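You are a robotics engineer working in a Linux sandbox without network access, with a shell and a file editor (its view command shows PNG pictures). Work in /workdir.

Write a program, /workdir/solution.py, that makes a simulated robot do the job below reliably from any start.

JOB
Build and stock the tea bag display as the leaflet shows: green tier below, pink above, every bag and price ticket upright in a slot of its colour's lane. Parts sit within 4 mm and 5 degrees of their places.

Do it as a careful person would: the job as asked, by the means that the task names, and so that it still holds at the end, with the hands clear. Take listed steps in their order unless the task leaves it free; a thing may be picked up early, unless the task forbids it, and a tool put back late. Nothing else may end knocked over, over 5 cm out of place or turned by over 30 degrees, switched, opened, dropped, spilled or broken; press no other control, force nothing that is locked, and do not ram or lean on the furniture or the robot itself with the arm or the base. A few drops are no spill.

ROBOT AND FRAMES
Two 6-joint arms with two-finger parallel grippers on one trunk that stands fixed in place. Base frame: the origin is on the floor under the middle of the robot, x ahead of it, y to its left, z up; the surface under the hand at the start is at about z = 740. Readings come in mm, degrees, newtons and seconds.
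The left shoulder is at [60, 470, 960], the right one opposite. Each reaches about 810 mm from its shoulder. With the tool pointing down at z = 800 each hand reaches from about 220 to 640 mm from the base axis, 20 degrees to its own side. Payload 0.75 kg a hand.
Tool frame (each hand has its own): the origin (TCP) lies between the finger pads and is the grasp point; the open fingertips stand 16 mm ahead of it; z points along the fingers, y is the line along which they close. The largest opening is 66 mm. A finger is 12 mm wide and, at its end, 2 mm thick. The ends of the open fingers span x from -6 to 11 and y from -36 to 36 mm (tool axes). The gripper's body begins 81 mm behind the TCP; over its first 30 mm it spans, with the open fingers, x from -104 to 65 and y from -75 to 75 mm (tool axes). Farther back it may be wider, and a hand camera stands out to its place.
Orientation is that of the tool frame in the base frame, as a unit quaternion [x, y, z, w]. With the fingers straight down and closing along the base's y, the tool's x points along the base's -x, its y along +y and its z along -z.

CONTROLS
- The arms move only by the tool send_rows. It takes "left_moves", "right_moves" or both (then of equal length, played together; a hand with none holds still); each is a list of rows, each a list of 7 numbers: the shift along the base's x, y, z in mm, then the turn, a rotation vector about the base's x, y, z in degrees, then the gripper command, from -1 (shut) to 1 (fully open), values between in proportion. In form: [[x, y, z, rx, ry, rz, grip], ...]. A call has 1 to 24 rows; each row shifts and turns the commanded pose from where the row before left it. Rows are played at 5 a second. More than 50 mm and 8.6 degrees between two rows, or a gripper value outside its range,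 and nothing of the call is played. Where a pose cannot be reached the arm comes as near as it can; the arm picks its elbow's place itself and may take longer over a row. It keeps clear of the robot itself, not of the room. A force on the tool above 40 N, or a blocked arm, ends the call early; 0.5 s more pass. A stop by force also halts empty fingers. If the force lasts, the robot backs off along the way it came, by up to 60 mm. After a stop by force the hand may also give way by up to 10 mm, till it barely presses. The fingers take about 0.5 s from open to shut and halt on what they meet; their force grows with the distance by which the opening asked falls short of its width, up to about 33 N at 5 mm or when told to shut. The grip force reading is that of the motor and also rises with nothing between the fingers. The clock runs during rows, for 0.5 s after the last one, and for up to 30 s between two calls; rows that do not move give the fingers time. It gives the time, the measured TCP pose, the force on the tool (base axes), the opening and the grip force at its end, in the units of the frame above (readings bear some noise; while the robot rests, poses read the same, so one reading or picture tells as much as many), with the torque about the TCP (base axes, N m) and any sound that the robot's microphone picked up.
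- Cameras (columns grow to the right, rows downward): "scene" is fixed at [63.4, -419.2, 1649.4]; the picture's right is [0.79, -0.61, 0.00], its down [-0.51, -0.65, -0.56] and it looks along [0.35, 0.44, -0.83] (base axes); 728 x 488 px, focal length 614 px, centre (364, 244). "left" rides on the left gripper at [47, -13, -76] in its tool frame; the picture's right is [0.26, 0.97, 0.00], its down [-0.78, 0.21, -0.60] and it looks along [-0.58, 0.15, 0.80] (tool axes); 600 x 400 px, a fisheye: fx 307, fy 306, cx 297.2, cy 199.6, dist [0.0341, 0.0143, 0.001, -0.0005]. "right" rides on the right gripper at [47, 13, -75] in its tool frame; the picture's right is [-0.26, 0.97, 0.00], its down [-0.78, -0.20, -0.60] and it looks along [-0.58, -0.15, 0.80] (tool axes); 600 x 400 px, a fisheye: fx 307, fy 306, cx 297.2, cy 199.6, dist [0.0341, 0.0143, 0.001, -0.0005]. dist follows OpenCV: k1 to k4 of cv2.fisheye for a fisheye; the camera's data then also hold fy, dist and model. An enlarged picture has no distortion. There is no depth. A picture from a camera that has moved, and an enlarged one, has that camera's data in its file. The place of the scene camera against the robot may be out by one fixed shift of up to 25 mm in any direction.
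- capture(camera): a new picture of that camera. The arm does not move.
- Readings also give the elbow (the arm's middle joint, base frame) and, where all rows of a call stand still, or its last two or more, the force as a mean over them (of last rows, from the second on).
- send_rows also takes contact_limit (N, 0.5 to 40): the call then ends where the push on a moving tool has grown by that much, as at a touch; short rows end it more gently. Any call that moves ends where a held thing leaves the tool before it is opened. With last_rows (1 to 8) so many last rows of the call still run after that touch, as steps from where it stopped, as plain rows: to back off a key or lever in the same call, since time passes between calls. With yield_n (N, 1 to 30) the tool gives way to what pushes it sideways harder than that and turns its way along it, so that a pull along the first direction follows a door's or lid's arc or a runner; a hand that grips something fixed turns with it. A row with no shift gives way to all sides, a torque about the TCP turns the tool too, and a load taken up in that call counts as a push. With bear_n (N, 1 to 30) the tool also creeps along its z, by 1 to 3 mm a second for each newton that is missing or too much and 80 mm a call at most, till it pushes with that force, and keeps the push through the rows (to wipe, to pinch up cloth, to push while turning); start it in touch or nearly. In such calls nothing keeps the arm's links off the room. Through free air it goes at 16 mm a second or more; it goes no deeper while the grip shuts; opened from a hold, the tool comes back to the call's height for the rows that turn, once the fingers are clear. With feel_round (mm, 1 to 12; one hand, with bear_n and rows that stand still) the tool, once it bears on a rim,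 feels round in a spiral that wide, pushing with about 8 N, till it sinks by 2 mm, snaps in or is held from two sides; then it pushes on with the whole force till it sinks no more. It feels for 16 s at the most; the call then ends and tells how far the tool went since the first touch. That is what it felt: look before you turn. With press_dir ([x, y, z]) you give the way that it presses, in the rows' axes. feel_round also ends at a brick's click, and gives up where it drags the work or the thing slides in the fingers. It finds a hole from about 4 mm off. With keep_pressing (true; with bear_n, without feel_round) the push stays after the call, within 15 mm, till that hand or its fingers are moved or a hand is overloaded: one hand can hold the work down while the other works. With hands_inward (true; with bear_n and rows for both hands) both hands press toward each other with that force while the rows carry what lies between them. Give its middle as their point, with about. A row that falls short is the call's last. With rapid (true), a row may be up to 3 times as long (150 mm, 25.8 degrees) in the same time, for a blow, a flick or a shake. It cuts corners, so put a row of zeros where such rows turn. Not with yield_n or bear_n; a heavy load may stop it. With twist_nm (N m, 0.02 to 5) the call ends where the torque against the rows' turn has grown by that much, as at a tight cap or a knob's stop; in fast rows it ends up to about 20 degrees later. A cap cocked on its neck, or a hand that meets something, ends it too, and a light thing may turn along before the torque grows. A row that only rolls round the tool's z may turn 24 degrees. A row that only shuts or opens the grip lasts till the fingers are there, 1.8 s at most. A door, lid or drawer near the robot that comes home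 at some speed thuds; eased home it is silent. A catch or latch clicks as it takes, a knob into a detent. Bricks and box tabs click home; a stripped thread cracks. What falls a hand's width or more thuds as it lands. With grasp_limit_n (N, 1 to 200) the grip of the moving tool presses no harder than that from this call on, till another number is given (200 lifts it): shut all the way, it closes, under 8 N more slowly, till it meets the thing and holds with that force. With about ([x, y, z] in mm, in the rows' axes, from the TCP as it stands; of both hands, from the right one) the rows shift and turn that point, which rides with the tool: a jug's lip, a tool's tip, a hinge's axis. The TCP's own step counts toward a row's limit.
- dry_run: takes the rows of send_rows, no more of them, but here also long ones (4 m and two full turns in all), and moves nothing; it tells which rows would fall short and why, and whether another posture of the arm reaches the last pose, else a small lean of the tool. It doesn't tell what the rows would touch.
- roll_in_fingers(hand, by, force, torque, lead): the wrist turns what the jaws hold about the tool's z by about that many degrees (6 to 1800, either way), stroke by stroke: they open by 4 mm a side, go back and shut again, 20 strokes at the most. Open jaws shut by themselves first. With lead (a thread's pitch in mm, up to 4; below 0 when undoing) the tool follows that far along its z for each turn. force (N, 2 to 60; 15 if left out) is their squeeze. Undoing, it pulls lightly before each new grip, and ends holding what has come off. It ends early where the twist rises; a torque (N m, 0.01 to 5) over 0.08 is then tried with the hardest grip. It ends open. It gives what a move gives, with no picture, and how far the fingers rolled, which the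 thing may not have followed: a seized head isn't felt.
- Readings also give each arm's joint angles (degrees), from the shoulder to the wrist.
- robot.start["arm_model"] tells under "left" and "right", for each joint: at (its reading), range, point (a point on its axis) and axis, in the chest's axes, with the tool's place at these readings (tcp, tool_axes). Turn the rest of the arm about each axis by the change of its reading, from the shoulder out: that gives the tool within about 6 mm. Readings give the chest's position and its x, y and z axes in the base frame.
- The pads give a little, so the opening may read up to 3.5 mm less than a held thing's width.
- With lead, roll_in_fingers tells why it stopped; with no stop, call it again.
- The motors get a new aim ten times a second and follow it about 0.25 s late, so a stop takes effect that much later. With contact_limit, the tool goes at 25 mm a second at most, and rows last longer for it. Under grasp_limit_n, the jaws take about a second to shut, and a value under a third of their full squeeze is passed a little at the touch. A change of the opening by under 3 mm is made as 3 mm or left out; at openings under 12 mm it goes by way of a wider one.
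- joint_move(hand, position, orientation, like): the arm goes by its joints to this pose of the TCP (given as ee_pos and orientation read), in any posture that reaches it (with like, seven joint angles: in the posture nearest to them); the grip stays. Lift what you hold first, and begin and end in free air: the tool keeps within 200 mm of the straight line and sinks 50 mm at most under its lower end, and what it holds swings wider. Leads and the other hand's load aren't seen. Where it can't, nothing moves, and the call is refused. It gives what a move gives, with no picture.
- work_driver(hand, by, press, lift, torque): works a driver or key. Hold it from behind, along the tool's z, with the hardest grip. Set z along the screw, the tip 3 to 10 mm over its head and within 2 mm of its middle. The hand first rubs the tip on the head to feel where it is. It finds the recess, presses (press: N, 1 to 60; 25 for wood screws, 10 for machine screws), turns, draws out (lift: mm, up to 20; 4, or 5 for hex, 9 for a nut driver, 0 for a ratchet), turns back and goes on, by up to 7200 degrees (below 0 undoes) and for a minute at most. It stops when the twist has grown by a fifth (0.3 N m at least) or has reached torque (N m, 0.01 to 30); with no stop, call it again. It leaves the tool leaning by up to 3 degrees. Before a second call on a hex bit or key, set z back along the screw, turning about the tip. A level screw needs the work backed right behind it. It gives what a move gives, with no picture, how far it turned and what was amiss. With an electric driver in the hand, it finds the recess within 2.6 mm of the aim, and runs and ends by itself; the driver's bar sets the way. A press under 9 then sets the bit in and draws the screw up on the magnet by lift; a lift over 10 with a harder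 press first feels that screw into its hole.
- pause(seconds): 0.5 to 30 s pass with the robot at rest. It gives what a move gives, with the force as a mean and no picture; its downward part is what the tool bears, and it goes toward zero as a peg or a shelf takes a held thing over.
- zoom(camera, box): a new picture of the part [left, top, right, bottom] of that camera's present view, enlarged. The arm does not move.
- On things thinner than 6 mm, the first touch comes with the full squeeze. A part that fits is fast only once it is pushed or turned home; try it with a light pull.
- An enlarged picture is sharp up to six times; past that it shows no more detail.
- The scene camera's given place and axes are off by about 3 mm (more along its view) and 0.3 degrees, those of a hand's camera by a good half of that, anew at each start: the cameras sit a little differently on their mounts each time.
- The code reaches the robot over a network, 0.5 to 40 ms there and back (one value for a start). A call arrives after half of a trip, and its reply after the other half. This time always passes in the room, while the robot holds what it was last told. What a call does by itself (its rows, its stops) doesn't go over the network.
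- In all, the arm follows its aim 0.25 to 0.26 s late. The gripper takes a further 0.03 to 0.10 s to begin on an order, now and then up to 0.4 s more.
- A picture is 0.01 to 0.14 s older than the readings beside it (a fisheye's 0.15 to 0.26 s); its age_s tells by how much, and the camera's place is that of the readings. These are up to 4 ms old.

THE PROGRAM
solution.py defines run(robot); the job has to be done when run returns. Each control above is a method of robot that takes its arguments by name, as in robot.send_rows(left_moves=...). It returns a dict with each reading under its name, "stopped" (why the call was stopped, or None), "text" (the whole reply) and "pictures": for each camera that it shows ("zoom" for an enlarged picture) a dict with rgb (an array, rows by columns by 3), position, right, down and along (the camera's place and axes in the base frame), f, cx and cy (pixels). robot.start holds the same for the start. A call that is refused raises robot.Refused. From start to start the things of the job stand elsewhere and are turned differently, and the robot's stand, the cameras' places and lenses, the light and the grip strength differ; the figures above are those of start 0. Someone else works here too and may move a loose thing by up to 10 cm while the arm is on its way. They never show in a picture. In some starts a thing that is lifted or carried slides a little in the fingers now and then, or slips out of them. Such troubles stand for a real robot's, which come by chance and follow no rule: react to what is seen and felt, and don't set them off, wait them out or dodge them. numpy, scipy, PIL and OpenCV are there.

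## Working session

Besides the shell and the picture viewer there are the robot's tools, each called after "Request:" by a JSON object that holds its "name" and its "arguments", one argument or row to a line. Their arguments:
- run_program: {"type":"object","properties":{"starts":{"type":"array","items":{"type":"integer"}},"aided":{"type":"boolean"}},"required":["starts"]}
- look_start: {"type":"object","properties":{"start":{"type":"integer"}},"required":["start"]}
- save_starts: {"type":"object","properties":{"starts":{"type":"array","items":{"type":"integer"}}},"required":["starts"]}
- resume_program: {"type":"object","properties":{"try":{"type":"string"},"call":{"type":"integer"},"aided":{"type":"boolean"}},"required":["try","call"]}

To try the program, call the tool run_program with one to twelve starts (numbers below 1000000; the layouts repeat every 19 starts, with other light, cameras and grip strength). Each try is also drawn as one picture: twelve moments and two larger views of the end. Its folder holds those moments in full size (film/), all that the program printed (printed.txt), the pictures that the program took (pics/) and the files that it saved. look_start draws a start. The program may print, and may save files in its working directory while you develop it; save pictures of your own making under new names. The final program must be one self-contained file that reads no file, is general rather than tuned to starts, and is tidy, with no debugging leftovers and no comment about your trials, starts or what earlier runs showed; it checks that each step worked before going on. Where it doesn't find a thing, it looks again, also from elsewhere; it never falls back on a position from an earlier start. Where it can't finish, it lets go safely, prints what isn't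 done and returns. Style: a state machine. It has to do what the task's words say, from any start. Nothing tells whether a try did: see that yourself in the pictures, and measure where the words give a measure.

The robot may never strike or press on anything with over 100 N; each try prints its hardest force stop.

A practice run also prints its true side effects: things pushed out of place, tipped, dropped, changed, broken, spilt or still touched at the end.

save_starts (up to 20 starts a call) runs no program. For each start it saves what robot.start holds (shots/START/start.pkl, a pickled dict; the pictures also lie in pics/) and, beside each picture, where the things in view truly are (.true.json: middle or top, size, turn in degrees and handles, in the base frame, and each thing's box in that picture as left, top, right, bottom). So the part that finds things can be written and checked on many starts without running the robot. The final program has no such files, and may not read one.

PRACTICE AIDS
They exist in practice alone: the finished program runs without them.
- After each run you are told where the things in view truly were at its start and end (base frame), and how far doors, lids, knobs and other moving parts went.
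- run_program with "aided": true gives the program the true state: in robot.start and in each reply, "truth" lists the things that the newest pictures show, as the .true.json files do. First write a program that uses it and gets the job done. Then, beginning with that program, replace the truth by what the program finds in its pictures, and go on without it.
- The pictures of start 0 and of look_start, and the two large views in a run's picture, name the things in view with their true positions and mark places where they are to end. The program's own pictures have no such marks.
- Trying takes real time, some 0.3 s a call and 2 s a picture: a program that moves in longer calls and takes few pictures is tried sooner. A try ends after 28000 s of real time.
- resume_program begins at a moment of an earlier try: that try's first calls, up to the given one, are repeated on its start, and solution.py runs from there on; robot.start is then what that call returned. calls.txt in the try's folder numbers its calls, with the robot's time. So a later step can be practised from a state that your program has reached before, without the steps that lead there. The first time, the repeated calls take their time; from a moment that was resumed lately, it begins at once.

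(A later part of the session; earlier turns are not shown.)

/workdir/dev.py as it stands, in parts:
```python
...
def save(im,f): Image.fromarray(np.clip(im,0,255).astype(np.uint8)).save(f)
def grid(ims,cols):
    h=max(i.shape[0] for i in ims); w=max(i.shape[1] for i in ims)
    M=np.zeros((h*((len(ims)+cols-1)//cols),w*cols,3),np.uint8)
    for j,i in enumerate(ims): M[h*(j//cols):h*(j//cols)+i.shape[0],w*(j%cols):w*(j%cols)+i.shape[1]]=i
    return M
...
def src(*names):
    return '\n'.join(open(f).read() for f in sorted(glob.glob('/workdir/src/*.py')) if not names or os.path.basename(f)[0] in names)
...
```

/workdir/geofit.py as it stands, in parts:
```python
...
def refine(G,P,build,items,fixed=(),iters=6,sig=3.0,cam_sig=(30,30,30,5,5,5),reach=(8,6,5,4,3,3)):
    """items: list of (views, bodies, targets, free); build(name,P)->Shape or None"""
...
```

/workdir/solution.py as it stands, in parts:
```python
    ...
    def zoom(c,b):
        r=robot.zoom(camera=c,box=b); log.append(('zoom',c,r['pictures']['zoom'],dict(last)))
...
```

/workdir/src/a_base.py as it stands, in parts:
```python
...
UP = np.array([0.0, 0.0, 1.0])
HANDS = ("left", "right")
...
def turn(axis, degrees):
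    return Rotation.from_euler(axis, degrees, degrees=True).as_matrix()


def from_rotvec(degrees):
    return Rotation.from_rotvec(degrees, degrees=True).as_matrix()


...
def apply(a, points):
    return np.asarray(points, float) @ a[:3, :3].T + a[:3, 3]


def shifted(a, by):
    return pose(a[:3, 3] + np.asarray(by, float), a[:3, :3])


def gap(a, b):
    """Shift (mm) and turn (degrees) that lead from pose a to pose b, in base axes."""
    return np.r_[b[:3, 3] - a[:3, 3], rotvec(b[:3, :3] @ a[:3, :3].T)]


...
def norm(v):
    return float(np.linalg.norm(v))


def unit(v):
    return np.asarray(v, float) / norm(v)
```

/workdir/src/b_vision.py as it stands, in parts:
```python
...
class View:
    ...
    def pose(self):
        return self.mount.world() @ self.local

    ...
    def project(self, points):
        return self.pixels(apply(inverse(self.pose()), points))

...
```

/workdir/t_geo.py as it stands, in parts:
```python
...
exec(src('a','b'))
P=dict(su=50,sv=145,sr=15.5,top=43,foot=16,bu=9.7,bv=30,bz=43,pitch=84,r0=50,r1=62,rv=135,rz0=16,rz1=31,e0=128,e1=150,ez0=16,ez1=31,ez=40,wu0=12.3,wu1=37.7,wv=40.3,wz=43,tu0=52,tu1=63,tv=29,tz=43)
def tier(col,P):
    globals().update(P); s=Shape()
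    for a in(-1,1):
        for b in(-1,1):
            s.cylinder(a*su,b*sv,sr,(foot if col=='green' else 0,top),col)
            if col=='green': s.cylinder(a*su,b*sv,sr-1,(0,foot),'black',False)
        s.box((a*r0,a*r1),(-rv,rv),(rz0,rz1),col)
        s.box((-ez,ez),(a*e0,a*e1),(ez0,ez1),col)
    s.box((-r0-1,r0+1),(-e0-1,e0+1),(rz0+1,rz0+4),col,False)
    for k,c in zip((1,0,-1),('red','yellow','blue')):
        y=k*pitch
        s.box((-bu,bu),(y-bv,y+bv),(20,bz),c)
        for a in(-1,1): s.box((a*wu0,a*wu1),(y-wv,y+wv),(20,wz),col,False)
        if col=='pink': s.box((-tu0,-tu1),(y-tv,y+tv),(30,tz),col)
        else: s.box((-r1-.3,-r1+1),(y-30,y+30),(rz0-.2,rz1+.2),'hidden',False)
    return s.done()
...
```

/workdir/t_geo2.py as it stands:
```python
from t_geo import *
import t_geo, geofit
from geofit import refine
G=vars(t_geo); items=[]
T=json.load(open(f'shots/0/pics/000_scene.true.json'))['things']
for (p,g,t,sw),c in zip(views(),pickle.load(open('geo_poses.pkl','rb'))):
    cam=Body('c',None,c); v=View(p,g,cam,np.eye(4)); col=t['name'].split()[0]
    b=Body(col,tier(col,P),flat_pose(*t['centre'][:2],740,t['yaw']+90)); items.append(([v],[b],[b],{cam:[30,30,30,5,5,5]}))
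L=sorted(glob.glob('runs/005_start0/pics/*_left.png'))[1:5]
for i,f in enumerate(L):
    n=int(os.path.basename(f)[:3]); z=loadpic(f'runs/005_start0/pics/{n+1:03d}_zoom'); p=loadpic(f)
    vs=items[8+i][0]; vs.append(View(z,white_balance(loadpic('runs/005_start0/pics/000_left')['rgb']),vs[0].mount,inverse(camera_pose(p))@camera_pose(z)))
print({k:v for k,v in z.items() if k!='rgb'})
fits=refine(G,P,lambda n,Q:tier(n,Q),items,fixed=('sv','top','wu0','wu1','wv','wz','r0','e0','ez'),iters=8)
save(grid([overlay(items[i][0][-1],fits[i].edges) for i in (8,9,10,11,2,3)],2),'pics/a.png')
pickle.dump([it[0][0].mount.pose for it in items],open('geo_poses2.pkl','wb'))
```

View /workdir/pics/a.png

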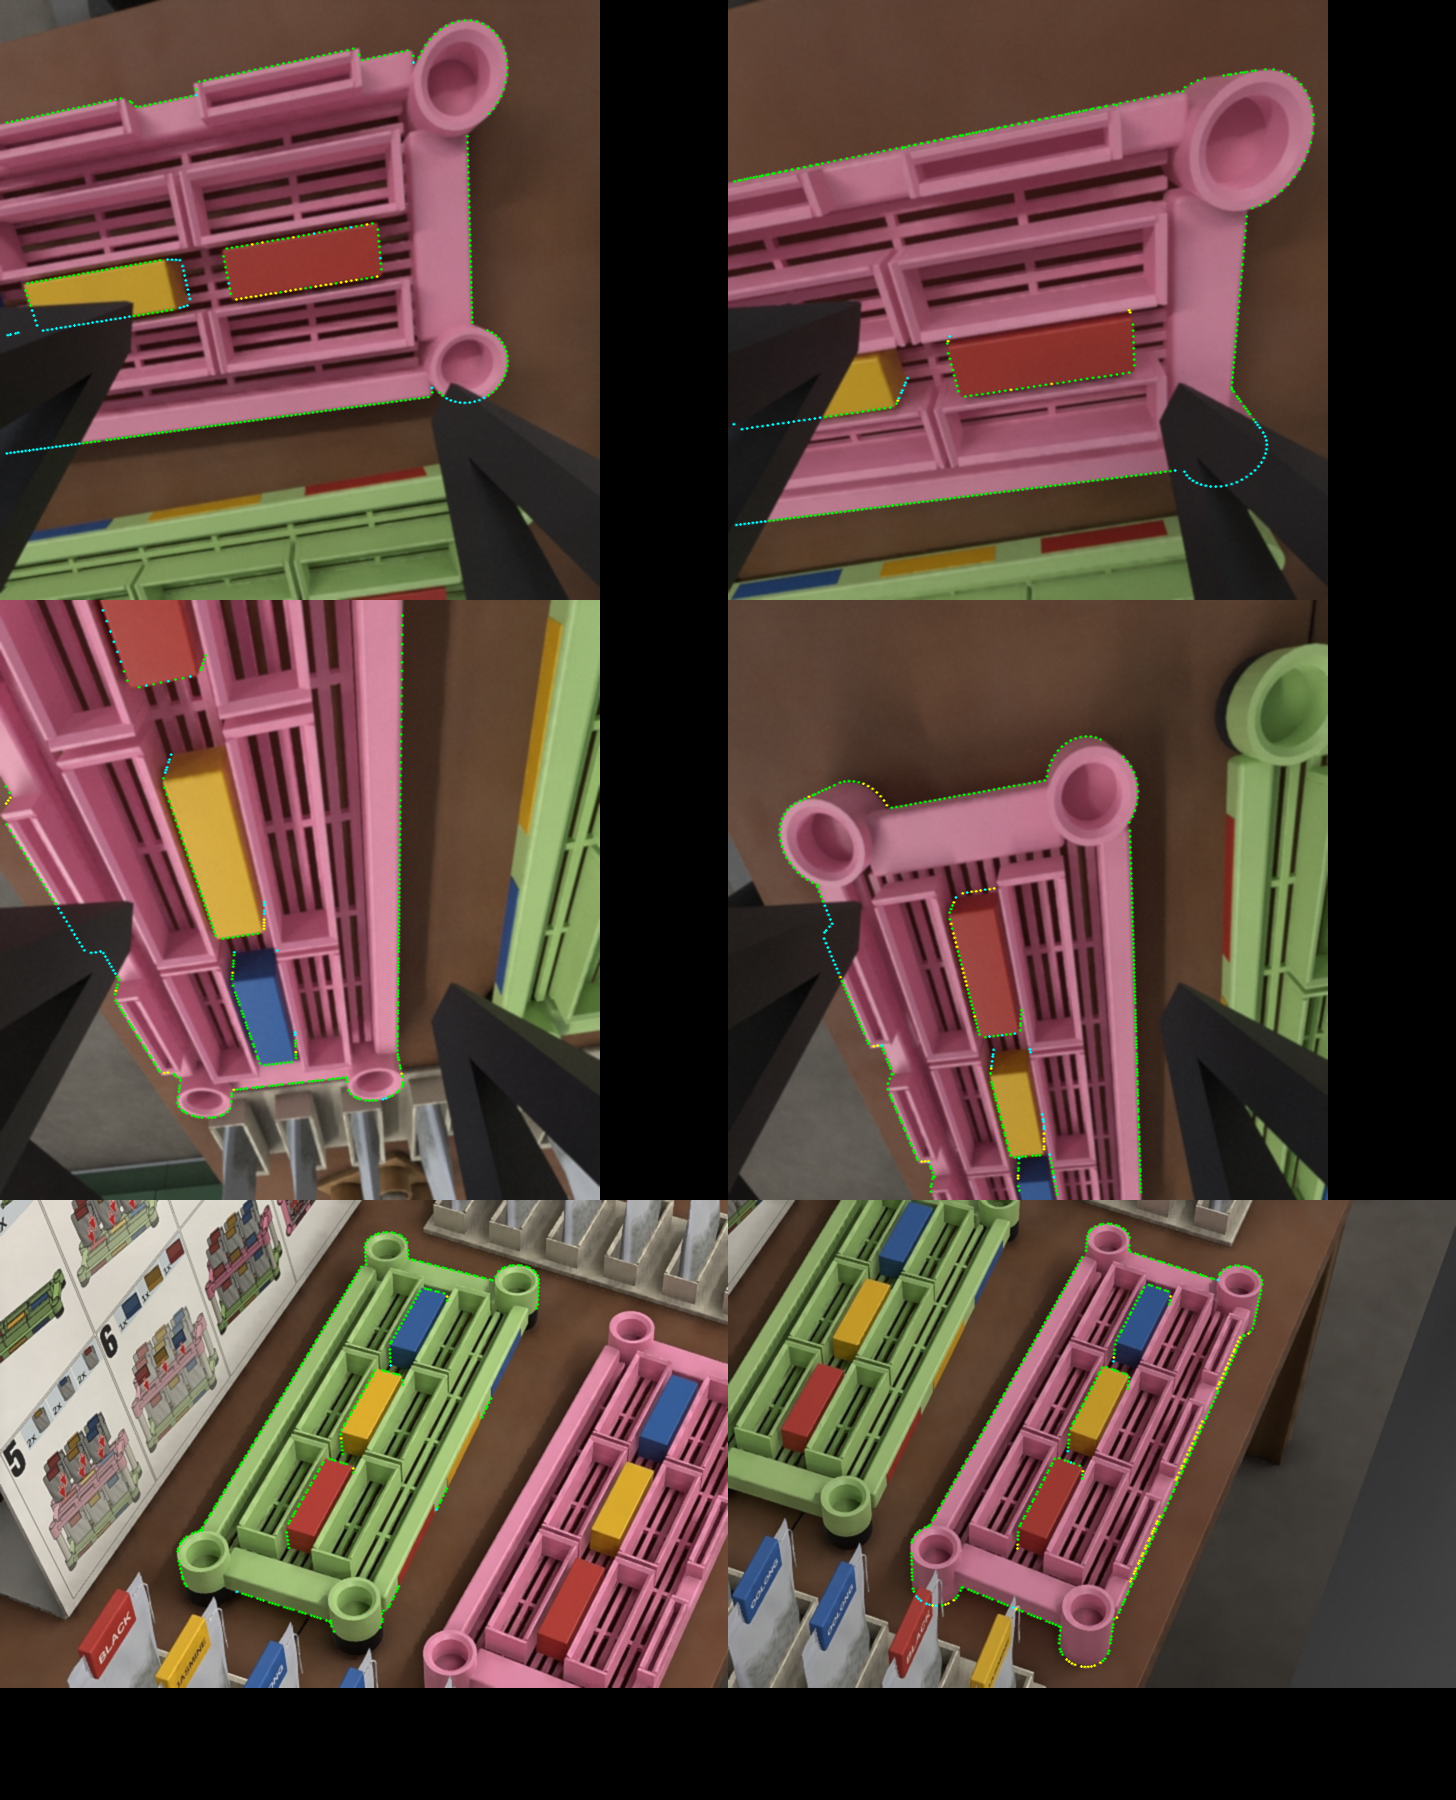

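```bash
cd /workdir; python3 - <<'E'
s=open('t_geo.py').read()
s=s.replace("P=dict(su=50,sv=145,sr=15.5,top=43,foot=16,bu=9.7,bv=30,bz=43,pitch=84,r0=50,r1=62,rv=135,rz0=16,rz1=31,e0=128,e1=150,ez0=16,ez1=31,ez=40,wu0=12.3,wu1=37.7,wv=40.3,wz=43,tu0=52,tu1=63,tv=29,tz=43)",
"P=dict(su=50,sv=145,sr=15.5,top=43,foot=20,bu=9.5,bv=30,bz=44,bz0=22,pitch=83,r0=52,r1=63.8,r1p=64,rv=132,rz0=18,rz1=31.6,e0=128,e1=150,ez0=17.5,ez1=31.8,ez=40,wu0=12.3,wu1=37.7,wv=40.3,wz=42,tu0=52,tu1=64,tv=29,tz=43,sb=0)")
s=s.replace("s.box((a*r0,a*r1),","s.box((a*r0,a*(r1p if a<0 and col=='pink' else r1)),").replace("(20,bz)","(bz0,bz)").replace("else 0,top","else sb,top")
open('t_geo.py','w').write(s)
s=open('t_geo2.py').read()
s=s.replace("fixed=('sv','top',","fixed=('sv','sb',").replace("'geo_poses.pkl'","'geo_poses2.pkl'")
s+='''
out=[]
for i,z in ((8,42),(9,42),(11,42),(9,22)):
    v=items[i][0][-1]; b=items[i][1][0]; k=7
    V,U=np.meshgrid(np.arange(165*k,35*k,-1)/k,np.arange(25*k,-70*k,-1)/k)
    m=v.project(apply(b.pose,np.stack([U,V,0*U+z],-1))).astype(np.float32)
    im=np.clip(cv2.remap(v.image,m[...,0],m[...,1],cv2.INTER_CUBIC)*1.3,0,255).astype(np.uint8)
    for a in range(40,161,10):
        cv2.putText(im,str(a),((165-a)*k-10,22),0,.4,(255,255,255))
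        for u in range(-70,21,10): cv2.circle(im,((165-a)*k,(25-u)*k),1,(0,255,255),-1)
    for u in range(-70,21,10): cv2.putText(im,str(u),(2,(25-u)*k+4),0,.4,(255,255,255))
    out.append(im)
save(grid(out,2),'pics/a.png')
for it in items[:8]: print(it[0][0].mount.pose[:3,3].round(1))
'''
open('t_geo2.py','w').write(s)
E
python3 t_geo2.py
```

```text
{'position': array([409.6, 217. , 970.3]), 'right': array([ 0.9735, -0.2245, -0.0433]), 'down': array([-0.1557, -0.7894,  0.5937]), 'along': array([-0.1676, -0.5713, -0.8035]), 'f': 492.6, 'cx': 293.2, 'cy': 456.5, 'age_s': 0.195}
0 6139 mad 0.219 mean 0.0
1 6107 mad 0.141 mean 0.013
2 6118 mad 0.134 mean 0.01
3 6106 mad 0.127 mean 0.005
4 6067 mad 0.118 mean 0.003
5 6064 mad 0.116 mean 0.003
6 6072 mad 0.116 mean 0.002
7 6085 mad 0.116 mean 0.002
su=49.92(±0.04), sr=15.58(±0.04), top=39.97(±0.20), foot=17.88(±0.44), bu=9.37(±0.03), bv=29.87(±0.04), bz=41.90(±0.19), bz0=22.26(±0.23), pitch=83.04(±0.05), r1=63.98(±0.07), r1p=63.87(±0.06), rv=131.86(±0.19), rz0=15.28(±0.23), rz1=28.52(±0.24), e1=149.88(±0.08), ez0=14.73(±0.26), ez1=28.94(±0.22), tu0=52.01(±3.00), tu1=64.14(±0.06), tv=29.62(±0.22), tz=39.77(±0.24)
[  63.9 -437.8 1651.5]
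[  62.4 -436.6 1651.2]
[ 163.2  579.4 1579.5]
[ 169.3  580.5 1579.4]
[-222.2 -749.5 1669.9]
[-234.  -738.7 1667.2]
[  23.5  700.7 1828.4]
[  22.5  701.6 1827.8]
```

View /workdir/pics/a.png

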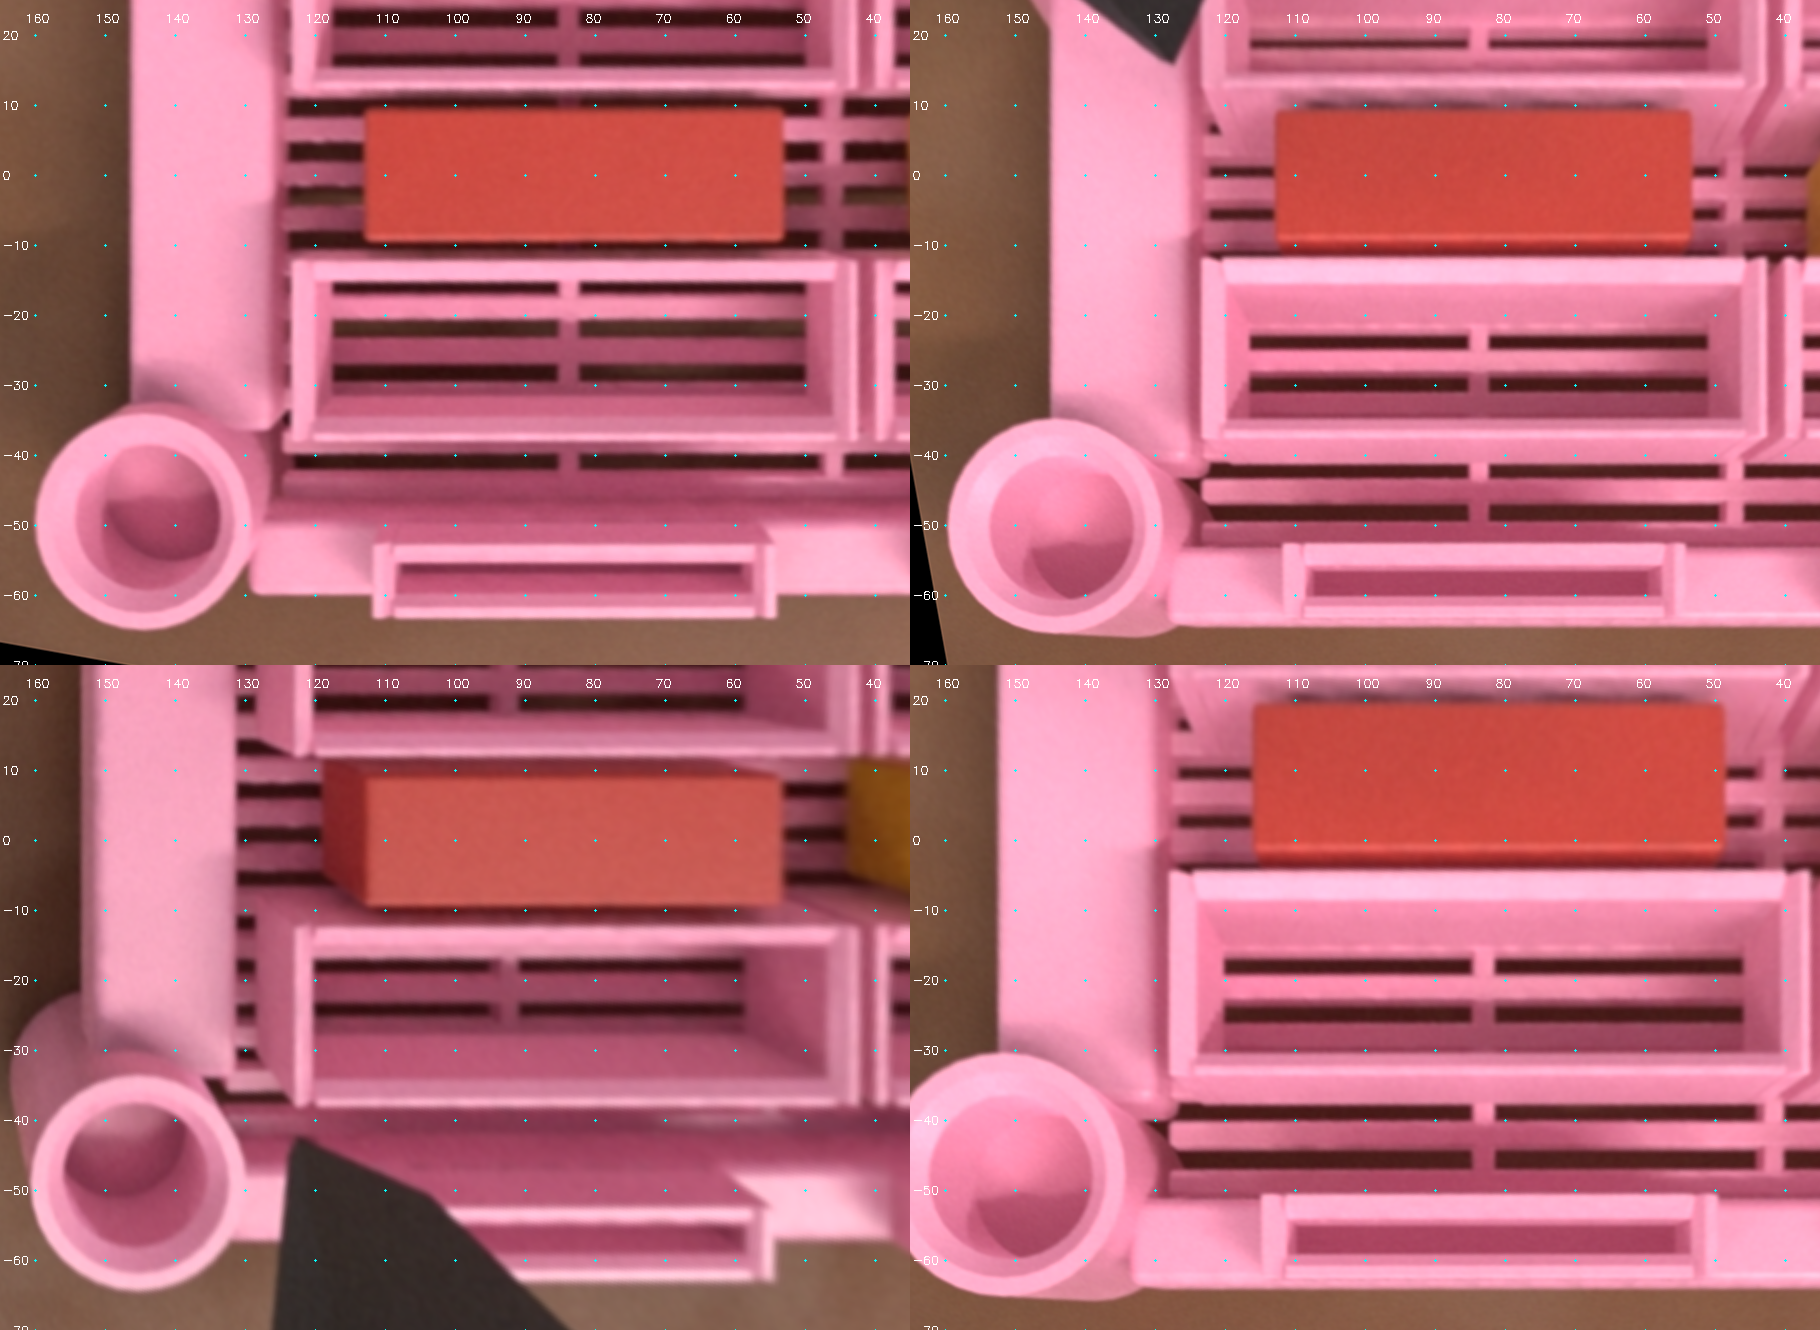

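```bash
cd /workdir
cat > src/d_arm.py <<'E'


# ---------------------------------------------------------------- arm kinematics

def spin(axis, degrees):
    c, s = np.cos(np.radians(degrees)), np.sin(np.radians(degrees))
    if axis == "y":
        return np.array([[c, 0, s], [0, 1, 0], [-s, 0, c]])
    return np.array([[c, -s, 0], [s, c, 0], [0, 0, 1]])


class Linkage:
    """The arm's nominal kinematics. Joints: swing, shoulder, elbow, forearm, wrist, roll."""

    USED = [0, 1, 3, 4, 5, 6]

    def __init__(self, start, hand):
        model = start["arm_model"][hand]
        points, at = np.array(model["point"])[self.USED], np.array(model["at"])[self.USED]
        self.limits = np.array(model["range"])[self.USED]
        self.sign = float(np.sign(model["axis"][0][2]))
        self.shoulder = points[1] + start["chest position"]
        upper = points[2] - points[1]
        self.upper, self.fore = norm(upper), norm(points[4] - points[2])
        self.tool = norm(model["tcp"] - points[4])
        outward = upper @ spin("z", self.sign * at[0])[:, 0]
        self.kink = np.degrees(np.arctan2(outward, upper[2])) - at[1]

    def chain(self, q):
        """Elbow, wrist, tool pose and joint axes at the joint angles q."""
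        base = spin("z", self.sign * q[0])
        elbow = self.shoulder + base @ spin("y", q[1] + self.kink)[:, 2] * self.upper
        fore = base @ spin("y", q[1] + q[2]) @ spin("z", self.sign * q[3])
        wrist = elbow + fore[:, 2] * self.fore
        tool = fore @ spin("y", q[4]) @ spin("z", self.sign * q[5])
        axes = np.array([self.sign * UP, base[:, 1], base[:, 1], self.sign * fore[:, 2], fore[:, 1], self.sign * tool[:, 2]])
        return elbow, wrist, pose(wrist + tool[:, 2] * self.tool, tool), axes

    def forward(self, q):
        return self.chain(q)[2]

    def stretch(self, tool):
        """How far the wrist is from the shoulder at this tool pose."""
        return norm(tool[:3, 3] - tool[:3, 2] * self.tool - self.shoulder)

    def solve(self, tool):
        """Joint angles with the elbow up and the wrist bent downward, or None if out of reach."""
        wrist = tool[:3, 3] - tool[:3, 2] * self.tool - self.shoulder
        far = norm(wrist)
        bend = (far ** 2 - self.upper ** 2 - self.fore ** 2) / (2 * self.upper * self.fore)
        if abs(bend) >= 1:
            return None
        bend = np.arccos(bend)
        swing = np.degrees(np.arctan2(wrist[1], wrist[0]))
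        upper = np.degrees(np.arccos(wrist[2] / far)
                           - np.arctan2(self.fore * np.sin(bend), self.upper + self.fore * np.cos(bend)))
        rest = (spin("z", swing) @ spin("y", upper + np.degrees(bend))).T @ tool[:3, :3]
        forearm, roll = np.degrees([np.arctan2(rest[1, 2], rest[0, 2]), np.arctan2(rest[2, 1], -rest[2, 0])])
        return np.array([self.sign * swing, upper - self.kink, np.degrees(bend) + self.kink, self.sign * forearm,
                         np.degrees(np.arccos(np.clip(rest[2, 2], -1, 1))), self.sign * roll])
E
cat > build.sh <<'E'
#!/bin/bash
# build.sh [extra files]: concatenates src/*.py (+ extras) into solution.py
cd /workdir; cat src/*.py "$@" > solution.py; python3 -m py_compile solution.py && wc -l solution.py
E
chmod +x build.sh
cat > exp1.py <<'E'

import pickle
D=np.diag([-1.,1,-1])
def run(robot):
    st=robot.start; log=[]; rng=np.random.default_rng(1)
    L={h:Linkage(st,h) for h in HANDS}
    rd=lambda r,h: pose(r[h+'_ee_pos'],Rotation.from_quat(r[h+'_orientation']).as_matrix())
    cmd={h:rd(st,h) for h in HANDS}
    def go(h,T,still=1,tag='',speed=35):
        d=gap(cmd[h],T); n=int(max(np.ceil(norm(d[:3])/speed),np.ceil(norm(d[3:])/7.5),1))
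        rows=[[*(d/n),1]]*n+[[0,0,0,0,0,0,1]]*still
        for i in range(0,len(rows),24): r=robot.send_rows(**{h+'_moves':rows[i:i+24]})
        cmd[h]=T
        extra=[l for l in r['text'].split('\n') if not l.startswith(('left','right','chest','time'))]
        if extra or r['stopped']: print(extra,r['stopped'])
        log.append(dict(h=h,tag=tag,cmd=T,n=len(rows),r={k:v for k,v in r.items() if k not in('pictures','truth')}))
        return r
    def cap(c):
        log[-1]['pic']=robot.capture(camera=c)['pictures'][c]
    park={'left':pose([250,560,1120],D),'right':pose([250,-560,1120],D)}
    for h in HANDS: go(h,park[h])
    cap('scene'); T=st['truth']; c=np.array(T[1]['centre'])
    p=log[-1]['pic']; d=(c+T[0]['centre'])/2-p['position']; z=d@p['along']
    u=np.array([p['cx']+p['f']*(d@p['right'])/z,p['cy']+p['f']*(d@p['down'])/z]); hh=190*p['f']/z
    log[-1]['zoom']=robot.zoom(camera='scene',box=[int(max(u[0]-1.49*hh,0)),int(max(u[1]-hh,0)),int(min(u[0]+1.49*hh,728)),int(min(u[1]+hh,488))])['pictures']['zoom']
    for h in HANDS:
        s=L[h].sign; k=0
        go(h,pose([330,-s*200,1000],D))
        while k<22:
            yaw=rng.choice([-90,0,90])+rng.uniform(-15,15)
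            R=turn('x',s*rng.uniform(0,35))@turn('y',rng.uniform(-10,15))@turn('z',yaw)@D
            look=R@np.array([-.4,0,.9]); P=np.array([c[0]+rng.uniform(-40,100),c[1]+rng.uniform(-60,60),780])
            z=rng.uniform(900,1000); P=P+look/look[2]*(z-780)
            if look[2]>-0.6 or P[0]>480 or abs(P[1]-c[1])>150: continue
            G=pose(P,R); q=L[h].solve(G)
            if q is None or L[h].stretch(G)>595 or (abs(q)[[3,5]]>160).any() or q[4]>120 or q[4]<25: continue
            go(h,G,tag='rand'); cap(h); k+=1
            if k%6==0:
                go(h,G,tag='wait')
                for a in (0,1,2):
                    for step in (2,2,2,2,-2,-2,-2,-2,-2,-2,-2,-2,2,2,2,2): go(h,shifted(cmd[h],np.eye(3)[a]*step*1.5),0,'small%d'%a)
                cap(h)
        go(h,pose([330,-s*200,1000],D)); go(h,park[h])
    pickle.dump((log,{k:v for k,v in st.items()}),open('log.pkl','wb'))
E
./build.sh exp1.py; time python3 - <<'E'
from dev import *
exec(src())
st=pickle.load(open('shots/0/start.pkl','rb'))
for h in HANDS:
    L=Linkage(st,h); T=pose(st[h+'_ee_pos'],Rotation.from_quat(st[h+'_orientation']).as_matrix()); q=L.solve(T); print(q.round(1),st[h+'_joint angles'],gap(L.forward(q),T).round(3))
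E
```

```text
571 solution.py
[51.  12.2 78.4 -0.1 90.6 50.8] [51.0, 12.2, 0.0, 78.4, 0.0, 90.7, 50.7] [ 0. -0.  0. -0. -0.  0.]
[52.8 20.7 73.2  0.1 87.3 52.5] [52.8, 20.7, 0.0, 73.2, 0.1, 87.4, 52.4] [ 0. -0. -0. -0.  0.  0.]
real	0m0.526s
user	0m0.584s
sys	0m0.071s
```

Request:
{"name": "run_program", "arguments": {
  "starts": [0,2],
  "aided": true
}}

```text
start 0: the program ran to its end; ended at 364 s after 399 calls; force stops 0; side effects: none; picture: runs/006_start0/film.png
truly, at the start (base frame, mm): green rack tier middle [539.0, 53.0, 761.0], turned -88.0 degrees; pink rack tier middle [365.0, 39.0, 761.0], turned -91.0 degrees; yellow-tagged tea bag middle [355.0, 312.0, 799.0], turned -90.0 degrees; red-tagged tea bag middle [401.0, 312.0, 799.0], turned -90.0 degrees; blue-tagged tea bag middle [447.0, 312.0, 799.0], turned -90.0 degrees; blue-tagged tea bag middle [493.0, 312.0, 799.0], turned -90.0 degrees; yellow-tagged tea bag middle [539.0, 312.0, 799.0], turned -90.0 degrees; red-tagged tea bag middle [585.0, 312.0, 799.0], turned -90.0 degrees; red-tagged tea bag middle [310.0, -192.0, 799.0], turned -91.0 degrees; blue-tagged tea bag middle [356.0, -193.0, 799.0], turned -91.0 degrees; yellow-tagged tea bag middle [402.0, -193.0, 799.0], turned -91.0 degrees; red-tagged tea bag middle [448.0, -194.0, 799.0], turned -91.0 degrees; yellow-tagged tea bag middle [494.0, -195.0, 799.0], turned -91.0 degrees; blue-tagged tea bag middle [540.0, -195.0, 799.0], turned -91.0 degrees; rack post middle [378.0, -319.0, 815.0], turned -58.0 degrees; rack post middle [418.0, -294.0, 815.0], turned -58.0 degrees
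truly, at the end (base frame, mm): green rack tier middle [539.0, 53.0, 761.0], turned -88.0 degrees; pink rack tier middle [365.0, 39.0, 761.0], turned -91.0 degrees; yellow-tagged tea bag middle [355.0, 312.0, 799.0], turned -90.0 degrees; red-tagged tea bag middle [401.0, 312.0, 799.0], turned -90.0 degrees; blue-tagged tea bag middle [447.0, 312.0, 799.0], turned -90.0 degrees; blue-tagged tea bag middle [493.0, 312.0, 799.0], turned -90.0 degrees; yellow-tagged tea bag middle [539.0, 312.0, 799.0], turned -90.0 degrees; red-tagged tea bag middle [585.0, 312.0, 799.0], turned -90.0 degrees; red-tagged tea bag middle [310.0, -192.0, 799.0], turned -91.0 degrees; blue-tagged tea bag middle [356.0, -193.0, 799.0], turned -91.0 degrees; yellow-tagged tea bag middle [402.0, -193.0, 799.0], turned -91.0 degrees; red-tagged tea bag middle [448.0, -194.0, 799.0], turned -91.0 degrees; yellow-tagged tea bag middle [494.0, -195.0, 799.0], turned -91.0 degrees; blue-tagged tea bag middle [540.0, -195.0, 799.0], turned -91.0 degrees; rack post middle [378.0, -319.0, 815.0], turned -58.0 degrees; rack post middle [418.0, -294.0, 815.0], turned -58.0 degrees

start 2: the program ran to its end; ended at 362 s after 400 calls; force stops 0; side effects: none; picture: runs/006_start2/film.png
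truly, at the start (base frame, mm): green rack tier middle [538.0, -13.0, 761.0], turned -87.0 degrees; pink rack tier middle [362.0, -2.0, 761.0], turned -86.0 degrees; yellow-tagged tea bag middle [333.0, 260.0, 799.0], turned -93.0 degrees; red-tagged tea bag middle [379.0, 257.0, 799.0], turned -93.0 degrees; blue-tagged tea bag middle [425.0, 255.0, 799.0], turned -93.0 degrees; blue-tagged tea bag middle [471.0, 253.0, 799.0], turned -93.0 degrees; yellow-tagged tea bag middle [517.0, 251.0, 799.0], turned -93.0 degrees; red-tagged tea bag middle [563.0, 249.0, 799.0], turned -93.0 degrees; red-tagged tea bag middle [361.0, -252.0, 799.0], turned -88.0 degrees; blue-tagged tea bag middle [407.0, -251.0, 799.0], turned -88.0 degrees; yellow-tagged tea bag middle [453.0, -249.0, 799.0], turned -88.0 degrees; red-tagged tea bag middle [499.0, -248.0, 799.0], turned -88.0 degrees; yellow-tagged tea bag middle [545.0, -246.0, 799.0], turned -88.0 degrees; blue-tagged tea bag middle [591.0, -245.0, 799.0], turned -88.0 degrees; rack post middle [441.0, -345.0, 815.0], turned -89.0 degrees; rack post middle [489.0, -345.0, 815.0], turned -89.0 degrees
truly, at the end (base frame, mm): green rack tier middle [538.0, -13.0, 761.0], turned -87.0 degrees; pink rack tier middle [362.0, -2.0, 761.0], turned -86.0 degrees; yellow-tagged tea bag middle [333.0, 260.0, 799.0], turned -93.0 degrees; red-tagged tea bag middle [379.0, 257.0, 799.0], turned -93.0 degrees; blue-tagged tea bag middle [425.0, 255.0, 799.0], turned -93.0 degrees; blue-tagged tea bag middle [471.0, 253.0, 799.0], turned -93.0 degrees; yellow-tagged tea bag middle [517.0, 251.0, 799.0], turned -93.0 degrees; red-tagged tea bag middle [563.0, 249.0, 799.0], turned -93.0 degrees; red-tagged tea bag middle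 [361.0, -252.0, 799.0], turned -88.0 degrees; blue-tagged tea bag middle [407.0, -251.0, 799.0], turned -88.0 degrees; yellow-tagged tea bag middle [453.0, -249.0, 799.0], turned -88.0 degrees; red-tagged tea bag middle [499.0, -248.0, 799.0], turned -88.0 degrees; yellow-tagged tea bag middle [545.0, -246.0, 799.0], turned -88.0 degrees; blue-tagged tea bag middle [591.0, -245.0, 799.0], turned -88.0 degrees; rack post middle [441.0, -345.0, 815.0], turned -89.0 degrees; rack post middle [489.0, -345.0, 815.0], turned -89.0 degrees
```

```bash
cd /workdir; cat runs/006_start0/printed.txt | head; cat > t_fr.py <<'E'
from dev import *
exec(src())
np.set_printoptions(suppress=True,linewidth=200)
log,st=pickle.load(open(sys.argv[1],'rb'))
for h in HANDS[:1]:
    L=Linkage(st,h); prev=None; k=0
    for e in log:
        if e['h']!=h: continue
        r=e['r']; T=pose(r[h+'_ee_pos'],Rotation.from_quat(r[h+'_orientation']).as_matrix())
        q=L.solve(T); qc=L.solve(e['cmd'])
        if prev is not None and k<48 : print(e['tag'].ljust(6),'dqc',(qc-prev[0]).round(1),'lag',(q-qc).round(2),'xyz',gap(e['cmd'],T)[:3].round(1),r[h+'_ft_force']); k+=1
        prev=qc,q
E
python3 t_fr.py runs/006_start0/log.pkl
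```

```text
       dqc [ 70.4  32.1  -9.3   0.  -22.9  70.4] lag [-0.49 -0.14 -0.02  0.49  0.32 -0.57] xyz [0.3 1.9 1. ] [-4.0, 6.4, -2.6]
rand   dqc [  7.9  33.3 -47.1  14.1  18.   22.1] lag [ 0.12 -0.12  1.07 -0.41 -0.9   0.14] xyz [-0.   0.4 -4.8] [-7.2, 11.2, -2.3]
rand   dqc [ -0.1 -28.7  57.1  -8.5 -53.4 -18.8] lag [0.1  0.52 0.1  0.3  0.14 0.12] xyz [-2.   0.1 -4.8] [4.8, -6.6, -0.7]
rand   dqc [ 7.5  6.4 -8.8 -3.   6.3  5.6] lag [-0.19 -0.59  1.48  0.13 -1.04 -0.19] xyz [-0.8  4.2 -2.7] [-3.2, 6.5, 0.4]
rand   dqc [-13.3  -1.5   0.2  24.2  14.2 -11.8] lag [ 0.24  0.54  0.75 -0.28 -0.12  0.79] xyz [-3.5  2.3 -8.3] [0.5, -1.2, -3.1]
rand   dqc [ -8.4 -15.6  21.8   7.1 -12.4 -19.2] lag [ 0.29  0.18 -0.08 -0.13 -0.12  0.92] xyz [-0.7 -1.3 -0.8] [5.3, -6.0, 0.3]
rand   dqc [ 12.7  45.7 -83.  -35.9  37.7 127.8] lag [-0.04  3.26 -5.63 -0.99  4.14 -0.16] xyz [ 3.5  1.8 -3.4] [-9.7, 12.8, -3.7]
wait   dqc [0. 0. 0. 0. 0. 0.] lag [ 0.01  3.12 -5.38 -1.14  3.93 -0.03] xyz [ 3.5  1.7 -3.3] [-8.6, 12.3, -3.8]
small0 dqc [-0.2  0.9 -1.6  0.   0.8 -0.3] lag [ 0.25  3.55 -6.32 -1.19  4.47  0.24] xyz [ 1.8  0.2 -2.8] [-8.5, 11.7, -3.8]
small0 dqc [-0.2  1.  -1.8  0.   0.8 -0.3] lag [ 0.49  3.12 -5.42 -1.24  4.    0.48] xyz [-0.6 -0.5 -3.4] [-10.2, 12.6, -5.1]
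small0 dqc [-0.2  1.  -2.   0.   0.9 -0.3] lag [ 0.74  3.33 -5.93 -1.29  4.3   0.69] xyz [-2.7 -1.8 -3.1] [-8.5, 10.3, -4.3]
small0 dqc [-0.2  1.2 -2.2  0.   1.  -0.3] lag [ 0.89  4.53 -8.17 -1.33  5.35  0.68] xyz [-3.4 -3.3 -3.8] [-7.9, 8.5, -2.2]
small0 dqc [ 0.2 -1.2  2.2 -0.  -1.   0.3] lag [ 0.61  5.39 -8.18 -1.27  5.07  0.37] xyz [  0.   -3.1 -12.2] [6.4, -9.6, 2.4]
small0 dqc [ 0.2 -1.   2.  -0.  -0.9  0.3] lag [ 0.34  5.02 -6.65 -1.12  4.35  0.11] xyz [  1.6  -1.4 -16.3] [10.9, -13.6, 1.8]
small0 dqc [ 0.2 -1.   1.8 -0.  -0.8  0.3] lag [ 0.08  4.84 -6.42 -1.07  4.3  -0.04] xyz [  3.6   0.1 -15.4] [12.1, -12.8, 2.9]
small0 dqc [ 0.2 -0.9  1.6 -0.  -0.8  0.3] lag [ 0.01  4.2  -5.05 -1.05  3.57  0.02] xyz [  3.8   0.9 -16. ] [12.0, -14.0, 3.1]
small0 dqc [ 0.2 -0.8  1.5 -0.  -0.7  0.3] lag [ 0.01  4.1  -4.77 -1.04  3.39  0.04] xyz [  3.9   0.7 -16.3] [12.1, -13.8, 3.1]
small0 dqc [ 0.2 -0.8  1.4 -0.  -0.6  0.3] lag [ 0.08  3.9  -4.62 -1.03  3.46  0.12] xyz [  3.1   0.5 -14.9] [11.5, -13.6, 2.5]
small0 dqc [ 0.2 -0.7  1.4 -0.  -0.6  0.3] lag [ 0.05  3.85 -4.44 -1.15  3.24  0.1 ] xyz [  4.    0.5 -15.2] [12.2, -13.4, 2.4]
small0 dqc [ 0.3 -0.7  1.3 -0.  -0.6  0.3] lag [ 0.09  3.56 -3.91 -1.14  3.    0.16] xyz [  3.4   0.6 -15. ] [11.0, -13.4, 3.6]
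small0 dqc [-0.3  0.7 -1.3  0.   0.6 -0.3] lag [ 0.32  2.84 -2.75 -1.05  2.67  0.41] xyz [ -0.1   0.8 -14.2] [-4.1, 4.4, -2.9]
small0 dqc [-0.2  0.7 -1.4  0.   0.6 -0.3] lag [ 0.63  2.07 -2.81 -1.3   2.62  0.75] xyz [-1.9 -0.6 -6.1] [-9.0, 11.4, -3.9]
small0 dqc [-0.2  0.8 -1.4  0.   0.6 -0.3] lag [ 0.84  2.54 -4.1  -1.22  3.41  0.75] xyz [-3.5 -2.5 -4.1] [-10.1, 11.4, -4.0]
small0 dqc [-0.2  0.8 -1.5  0.   0.7 -0.3] lag [ 0.86  2.02 -3.21 -1.29  2.8   0.86] xyz [-3.8 -2.1 -3.7] [-9.7, 12.7, -4.0]
small1 dqc [-0.2 -1.   1.9  0.  -0.9 -0.2] lag [ 0.87  3.04 -4.48 -1.38  3.2   0.94] xyz [-2.1 -3.9 -6.9] [5.9, -7.6, 3.7]
small1 dqc [-0.2 -1.   1.8  0.  -0.8 -0.2] lag [ 0.75  3.9  -4.47 -1.29  3.24  0.78] xyz [ -1.1  -3.6 -15.5] [11.5, -13.2, 2.5]
small1 dqc [-0.2 -0.9  1.7  0.  -0.8 -0.2] lag [ 0.7   3.55 -3.99 -1.3   3.1   0.76] xyz [ -1.   -2.8 -14.5] [11.2, -15.7, 2.3]
small1 dqc [-0.2 -0.9  1.6  0.  -0.7 -0.2] lag [ 0.73  3.55 -3.72 -1.31  2.83  0.82] xyz [ -0.9  -3.3 -15.7] [10.6, -14.5, 2.8]
small1 dqc [ 0.2  0.9 -1.6 -0.   0.7  0.2] lag [ 0.57  2.64 -2.87 -1.33  2.66  0.73] xyz [ -1.   -0.5 -11.4] [-5.8, 5.9, -3.4]
small1 dqc [ 0.2  0.9 -1.7 -0.   0.8  0.2] lag [ 0.33  2.04 -3.24 -1.17  3.01  0.45] xyz [ 0.   1.2 -3.6] [-10.1, 12.1, -3.7]
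small1 dqc [ 0.2  1.  -1.8 -0.   0.8  0.2] lag [ 0.11  2.17 -3.59 -1.15  3.23  0.29] xyz [ 1.6  2.6 -3.1] [-10.0, 12.9, -4.6]
small1 dqc [ 0.2  1.  -1.9 -0.   0.9  0.2] lag [-0.06  2.23 -3.64 -1.14  3.08  0.11] xyz [ 3.1  3.4 -3.6] [-8.8, 13.1, -4.3]
small1 dqc [ 0.2  1.1 -2.1 -0.   1.   0.2] lag [ 0.01  2.8  -4.84 -1.12  3.84 -0.03] xyz [ 2.5  2.8 -3.1] [-9.2, 12.5, -4.4]
small1 dqc [ 0.2  1.2 -2.3 -0.   1.1  0.2] lag [-0.02  3.12 -5.36 -1.12  4.04 -0.02] xyz [ 2.8  2.9 -3.9] [-9.0, 11.6, -4.1]
small1 dqc [ 0.2  1.4 -2.6 -0.   1.2  0.1] lag [-0.01  3.36 -5.75 -1.14  4.09 -0.06] xyz [ 2.9  2.8 -4.4] [-7.4, 10.8, -3.2]
small1 dqc [ 0.2  1.6 -3.1 -0.   1.5  0.1] lag [ 0.08  5.42 -9.77 -1.17  6.04 -0.18] xyz [ 2.5  1.7 -5. ] [-2.7, 5.5, -0.7]
small1 dqc [-0.2 -1.6  3.1  0.  -1.5 -0.1] lag [ 0.27  5.43 -7.34 -1.18  4.67 -0.04] xyz [  1.9  -0.4 -17.3] [9.0, -10.1, 1.1]
small1 dqc [-0.2 -1.4  2.6  0.  -1.2 -0.1] lag [ 0.49  4.65 -5.77 -1.31  3.91  0.07] xyz [  0.4  -1.4 -17.2] [10.2, -13.2, 3.1]
small1 dqc [-0.2 -1.2  2.3  0.  -1.1 -0.2] lag [ 0.65  4.15 -4.99 -1.24  3.5   0.29] xyz [ -1.   -2.6 -16. ] [9.9, -15.1, 2.9]
small1 dqc [-0.2 -1.1  2.1  0.  -1.  -0.2] lag [ 0.83  4.26 -5.12 -1.27  3.53  0.49] xyz [ -1.9  -4.2 -16.1] [10.9, -15.0, 2.8]
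small2 dqc [ 0.   0.3 -1.1 -0.   0.8 -0. ] lag [ 0.79  4.08 -4.33 -1.27  3.49  0.45] xyz [ -2.8  -2.4 -18.8] [0.5, -0.1, -3.0]
small2 dqc [ 0.   0.3 -1.1 -0.   0.8 -0. ] lag [ 0.8   3.8  -4.87 -1.29  3.74  0.57] xyz [ -2.7  -2.6 -13.1] [-3.9, 5.4, -4.7]
small2 dqc [ 0.   0.3 -1.2 -0.   0.9 -0. ] lag [ 0.81  3.38 -5.46 -1.35  3.93  0.6 ] xyz [-2.5 -2.7 -5.7] [-8.0, 9.8, -5.0]
small2 dqc [ 0.   0.4 -1.3 -0.   0.9 -0. ] lag [ 0.76  4.48 -8.12 -1.25  5.47  0.46] xyz [-2.2 -2.9 -3.1] [-9.0, 11.6, -3.9]
small2 dqc [ 0.  -0.4  1.3  0.  -0.9  0. ] lag [ 0.81  4.49 -8.66 -1.37  5.44  0.49] xyz [-1.3 -4.2  0. ] [0.6, -3.1, 3.2]
small2 dqc [ 0.  -0.3  1.2  0.  -0.9  0. ] lag [ 0.75  4.62 -7.2  -1.3   4.66  0.54] xyz [-0.9 -4.1 -8.9] [7.1, -9.2, 3.2]
small2 dqc [ 0.  -0.3  1.1  0.  -0.8  0. ] lag [ 0.74  4.32 -5.35 -1.27  3.7   0.53] xyz [ -1.3  -3.5 -15.6] [10.1, -14.7, 2.8]
small2 dqc [ 0.  -0.3  1.1  0.  -0.8  0. ] lag [ 0.76  4.67 -6.39 -1.3   4.26  0.46] xyz [ -0.9  -4.2 -13.6] [9.4, -13.6, 3.5]
```

```bash
cd /workdir; cat > t_fr2.py <<'E'
from dev import *
exec(src())
np.set_printoptions(suppress=True,linewidth=200)
for f in sys.argv[1:]:
  log,st=pickle.load(open(f,'rb'))
  for h in HANDS:
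    L=Linkage(st,h); E=[e for e in log if e['h']==h]
    Q=[];TAU=[];GR=[];C=[];TT=[]
    for e in E:
        r=e['r']; T=pose(r[h+'_ee_pos'],Rotation.from_quat(r[h+'_orientation']).as_matrix()); q=L.solve(T)
        if q is None: continue
        el,wr,_,ax=L.chain(q); piv=np.array([L.shoulder,L.shoulder,el,wr,wr,wr])
        Jv=np.cross(ax,T[:3,3]-piv)/1000
        Q.append(q); TAU.append(Jv@r[h+'_ft_force']+ax@r[h+'_torque']); C.append(e['cmd']); TT.append(T)
        g=lambda v:(np.cross(v,-UP)@ax.T)
        GR.append([g(unit(el-L.shoulder)),g(unit(wr-el)),g(T[:3,2]),g(T[:3,0])])
    Q,TAU,GR=map(np.array,(Q,TAU,GR)); w=np.array([1 if e['tag']=='rand' else .4 for e in E])[:len(Q)]
    def res(x,show=False):
        lag=np.array([q-L.solve(pose(c[:3,3]+x[:3],c[:3,:3]@from_rotvec(x[3:]))) for q,c in zip(Q,C)]); out=[]
        for j in range(6):
            cols={0:[],1:[0,1,2],2:[1,2],3:[2,3],4:[2,3],5:[3]}[j]
            A=np.column_stack([TAU[:,j]]+[GR[:,k,j] for k in cols]); co=np.linalg.lstsq(A*w[:,None],lag[:,j]*w,rcond=None)[0]
            r=lag[:,j]-A@co; out.append(r*w)
            if show: print('  j',j,'coef',co.round(2),'rms',r.std().round(2),'tau',np.percentile(TAU[:,j],[3,97]).round(2),'lag',np.percentile(lag[:,j],[3,50,97]).round(2))
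        return np.concatenate(out)
    s=least_squares(res,np.zeros(6),loss='soft_l1',f_scale=.2); print(f,h,'offset',s.x.round(2)); res(s.x,True)
E
python3 t_fr2.py runs/006_start0/log.pkl runs/006_start2/log.pkl
```

```text
Traceback (most recent call last):
  File "/workdir/t_fr2.py", line 26, in <module>
    s=least_squares(res,np.zeros(6),loss='soft_l1',f_scale=.2); print(f,h,'offset',s.x.round(2)); res(s.x,True)
  File "/workdir/t_fr2.py", line 19, in res
    lag=np.array([q-L.solve(pose(c[:3,3]+x[:3],c[:3,:3]@from_rotvec(x[3:]))) for q,c in zip(Q,C)]); out=[]
                  ~^~~~~~~~~~~~~~~~~~~~~~~~~~~~~~~~~~~~~~~~~~~~~~~~~~~~~~~~~
TypeError: unsupported operand type(s) for -: 'float' and 'NoneType'
```

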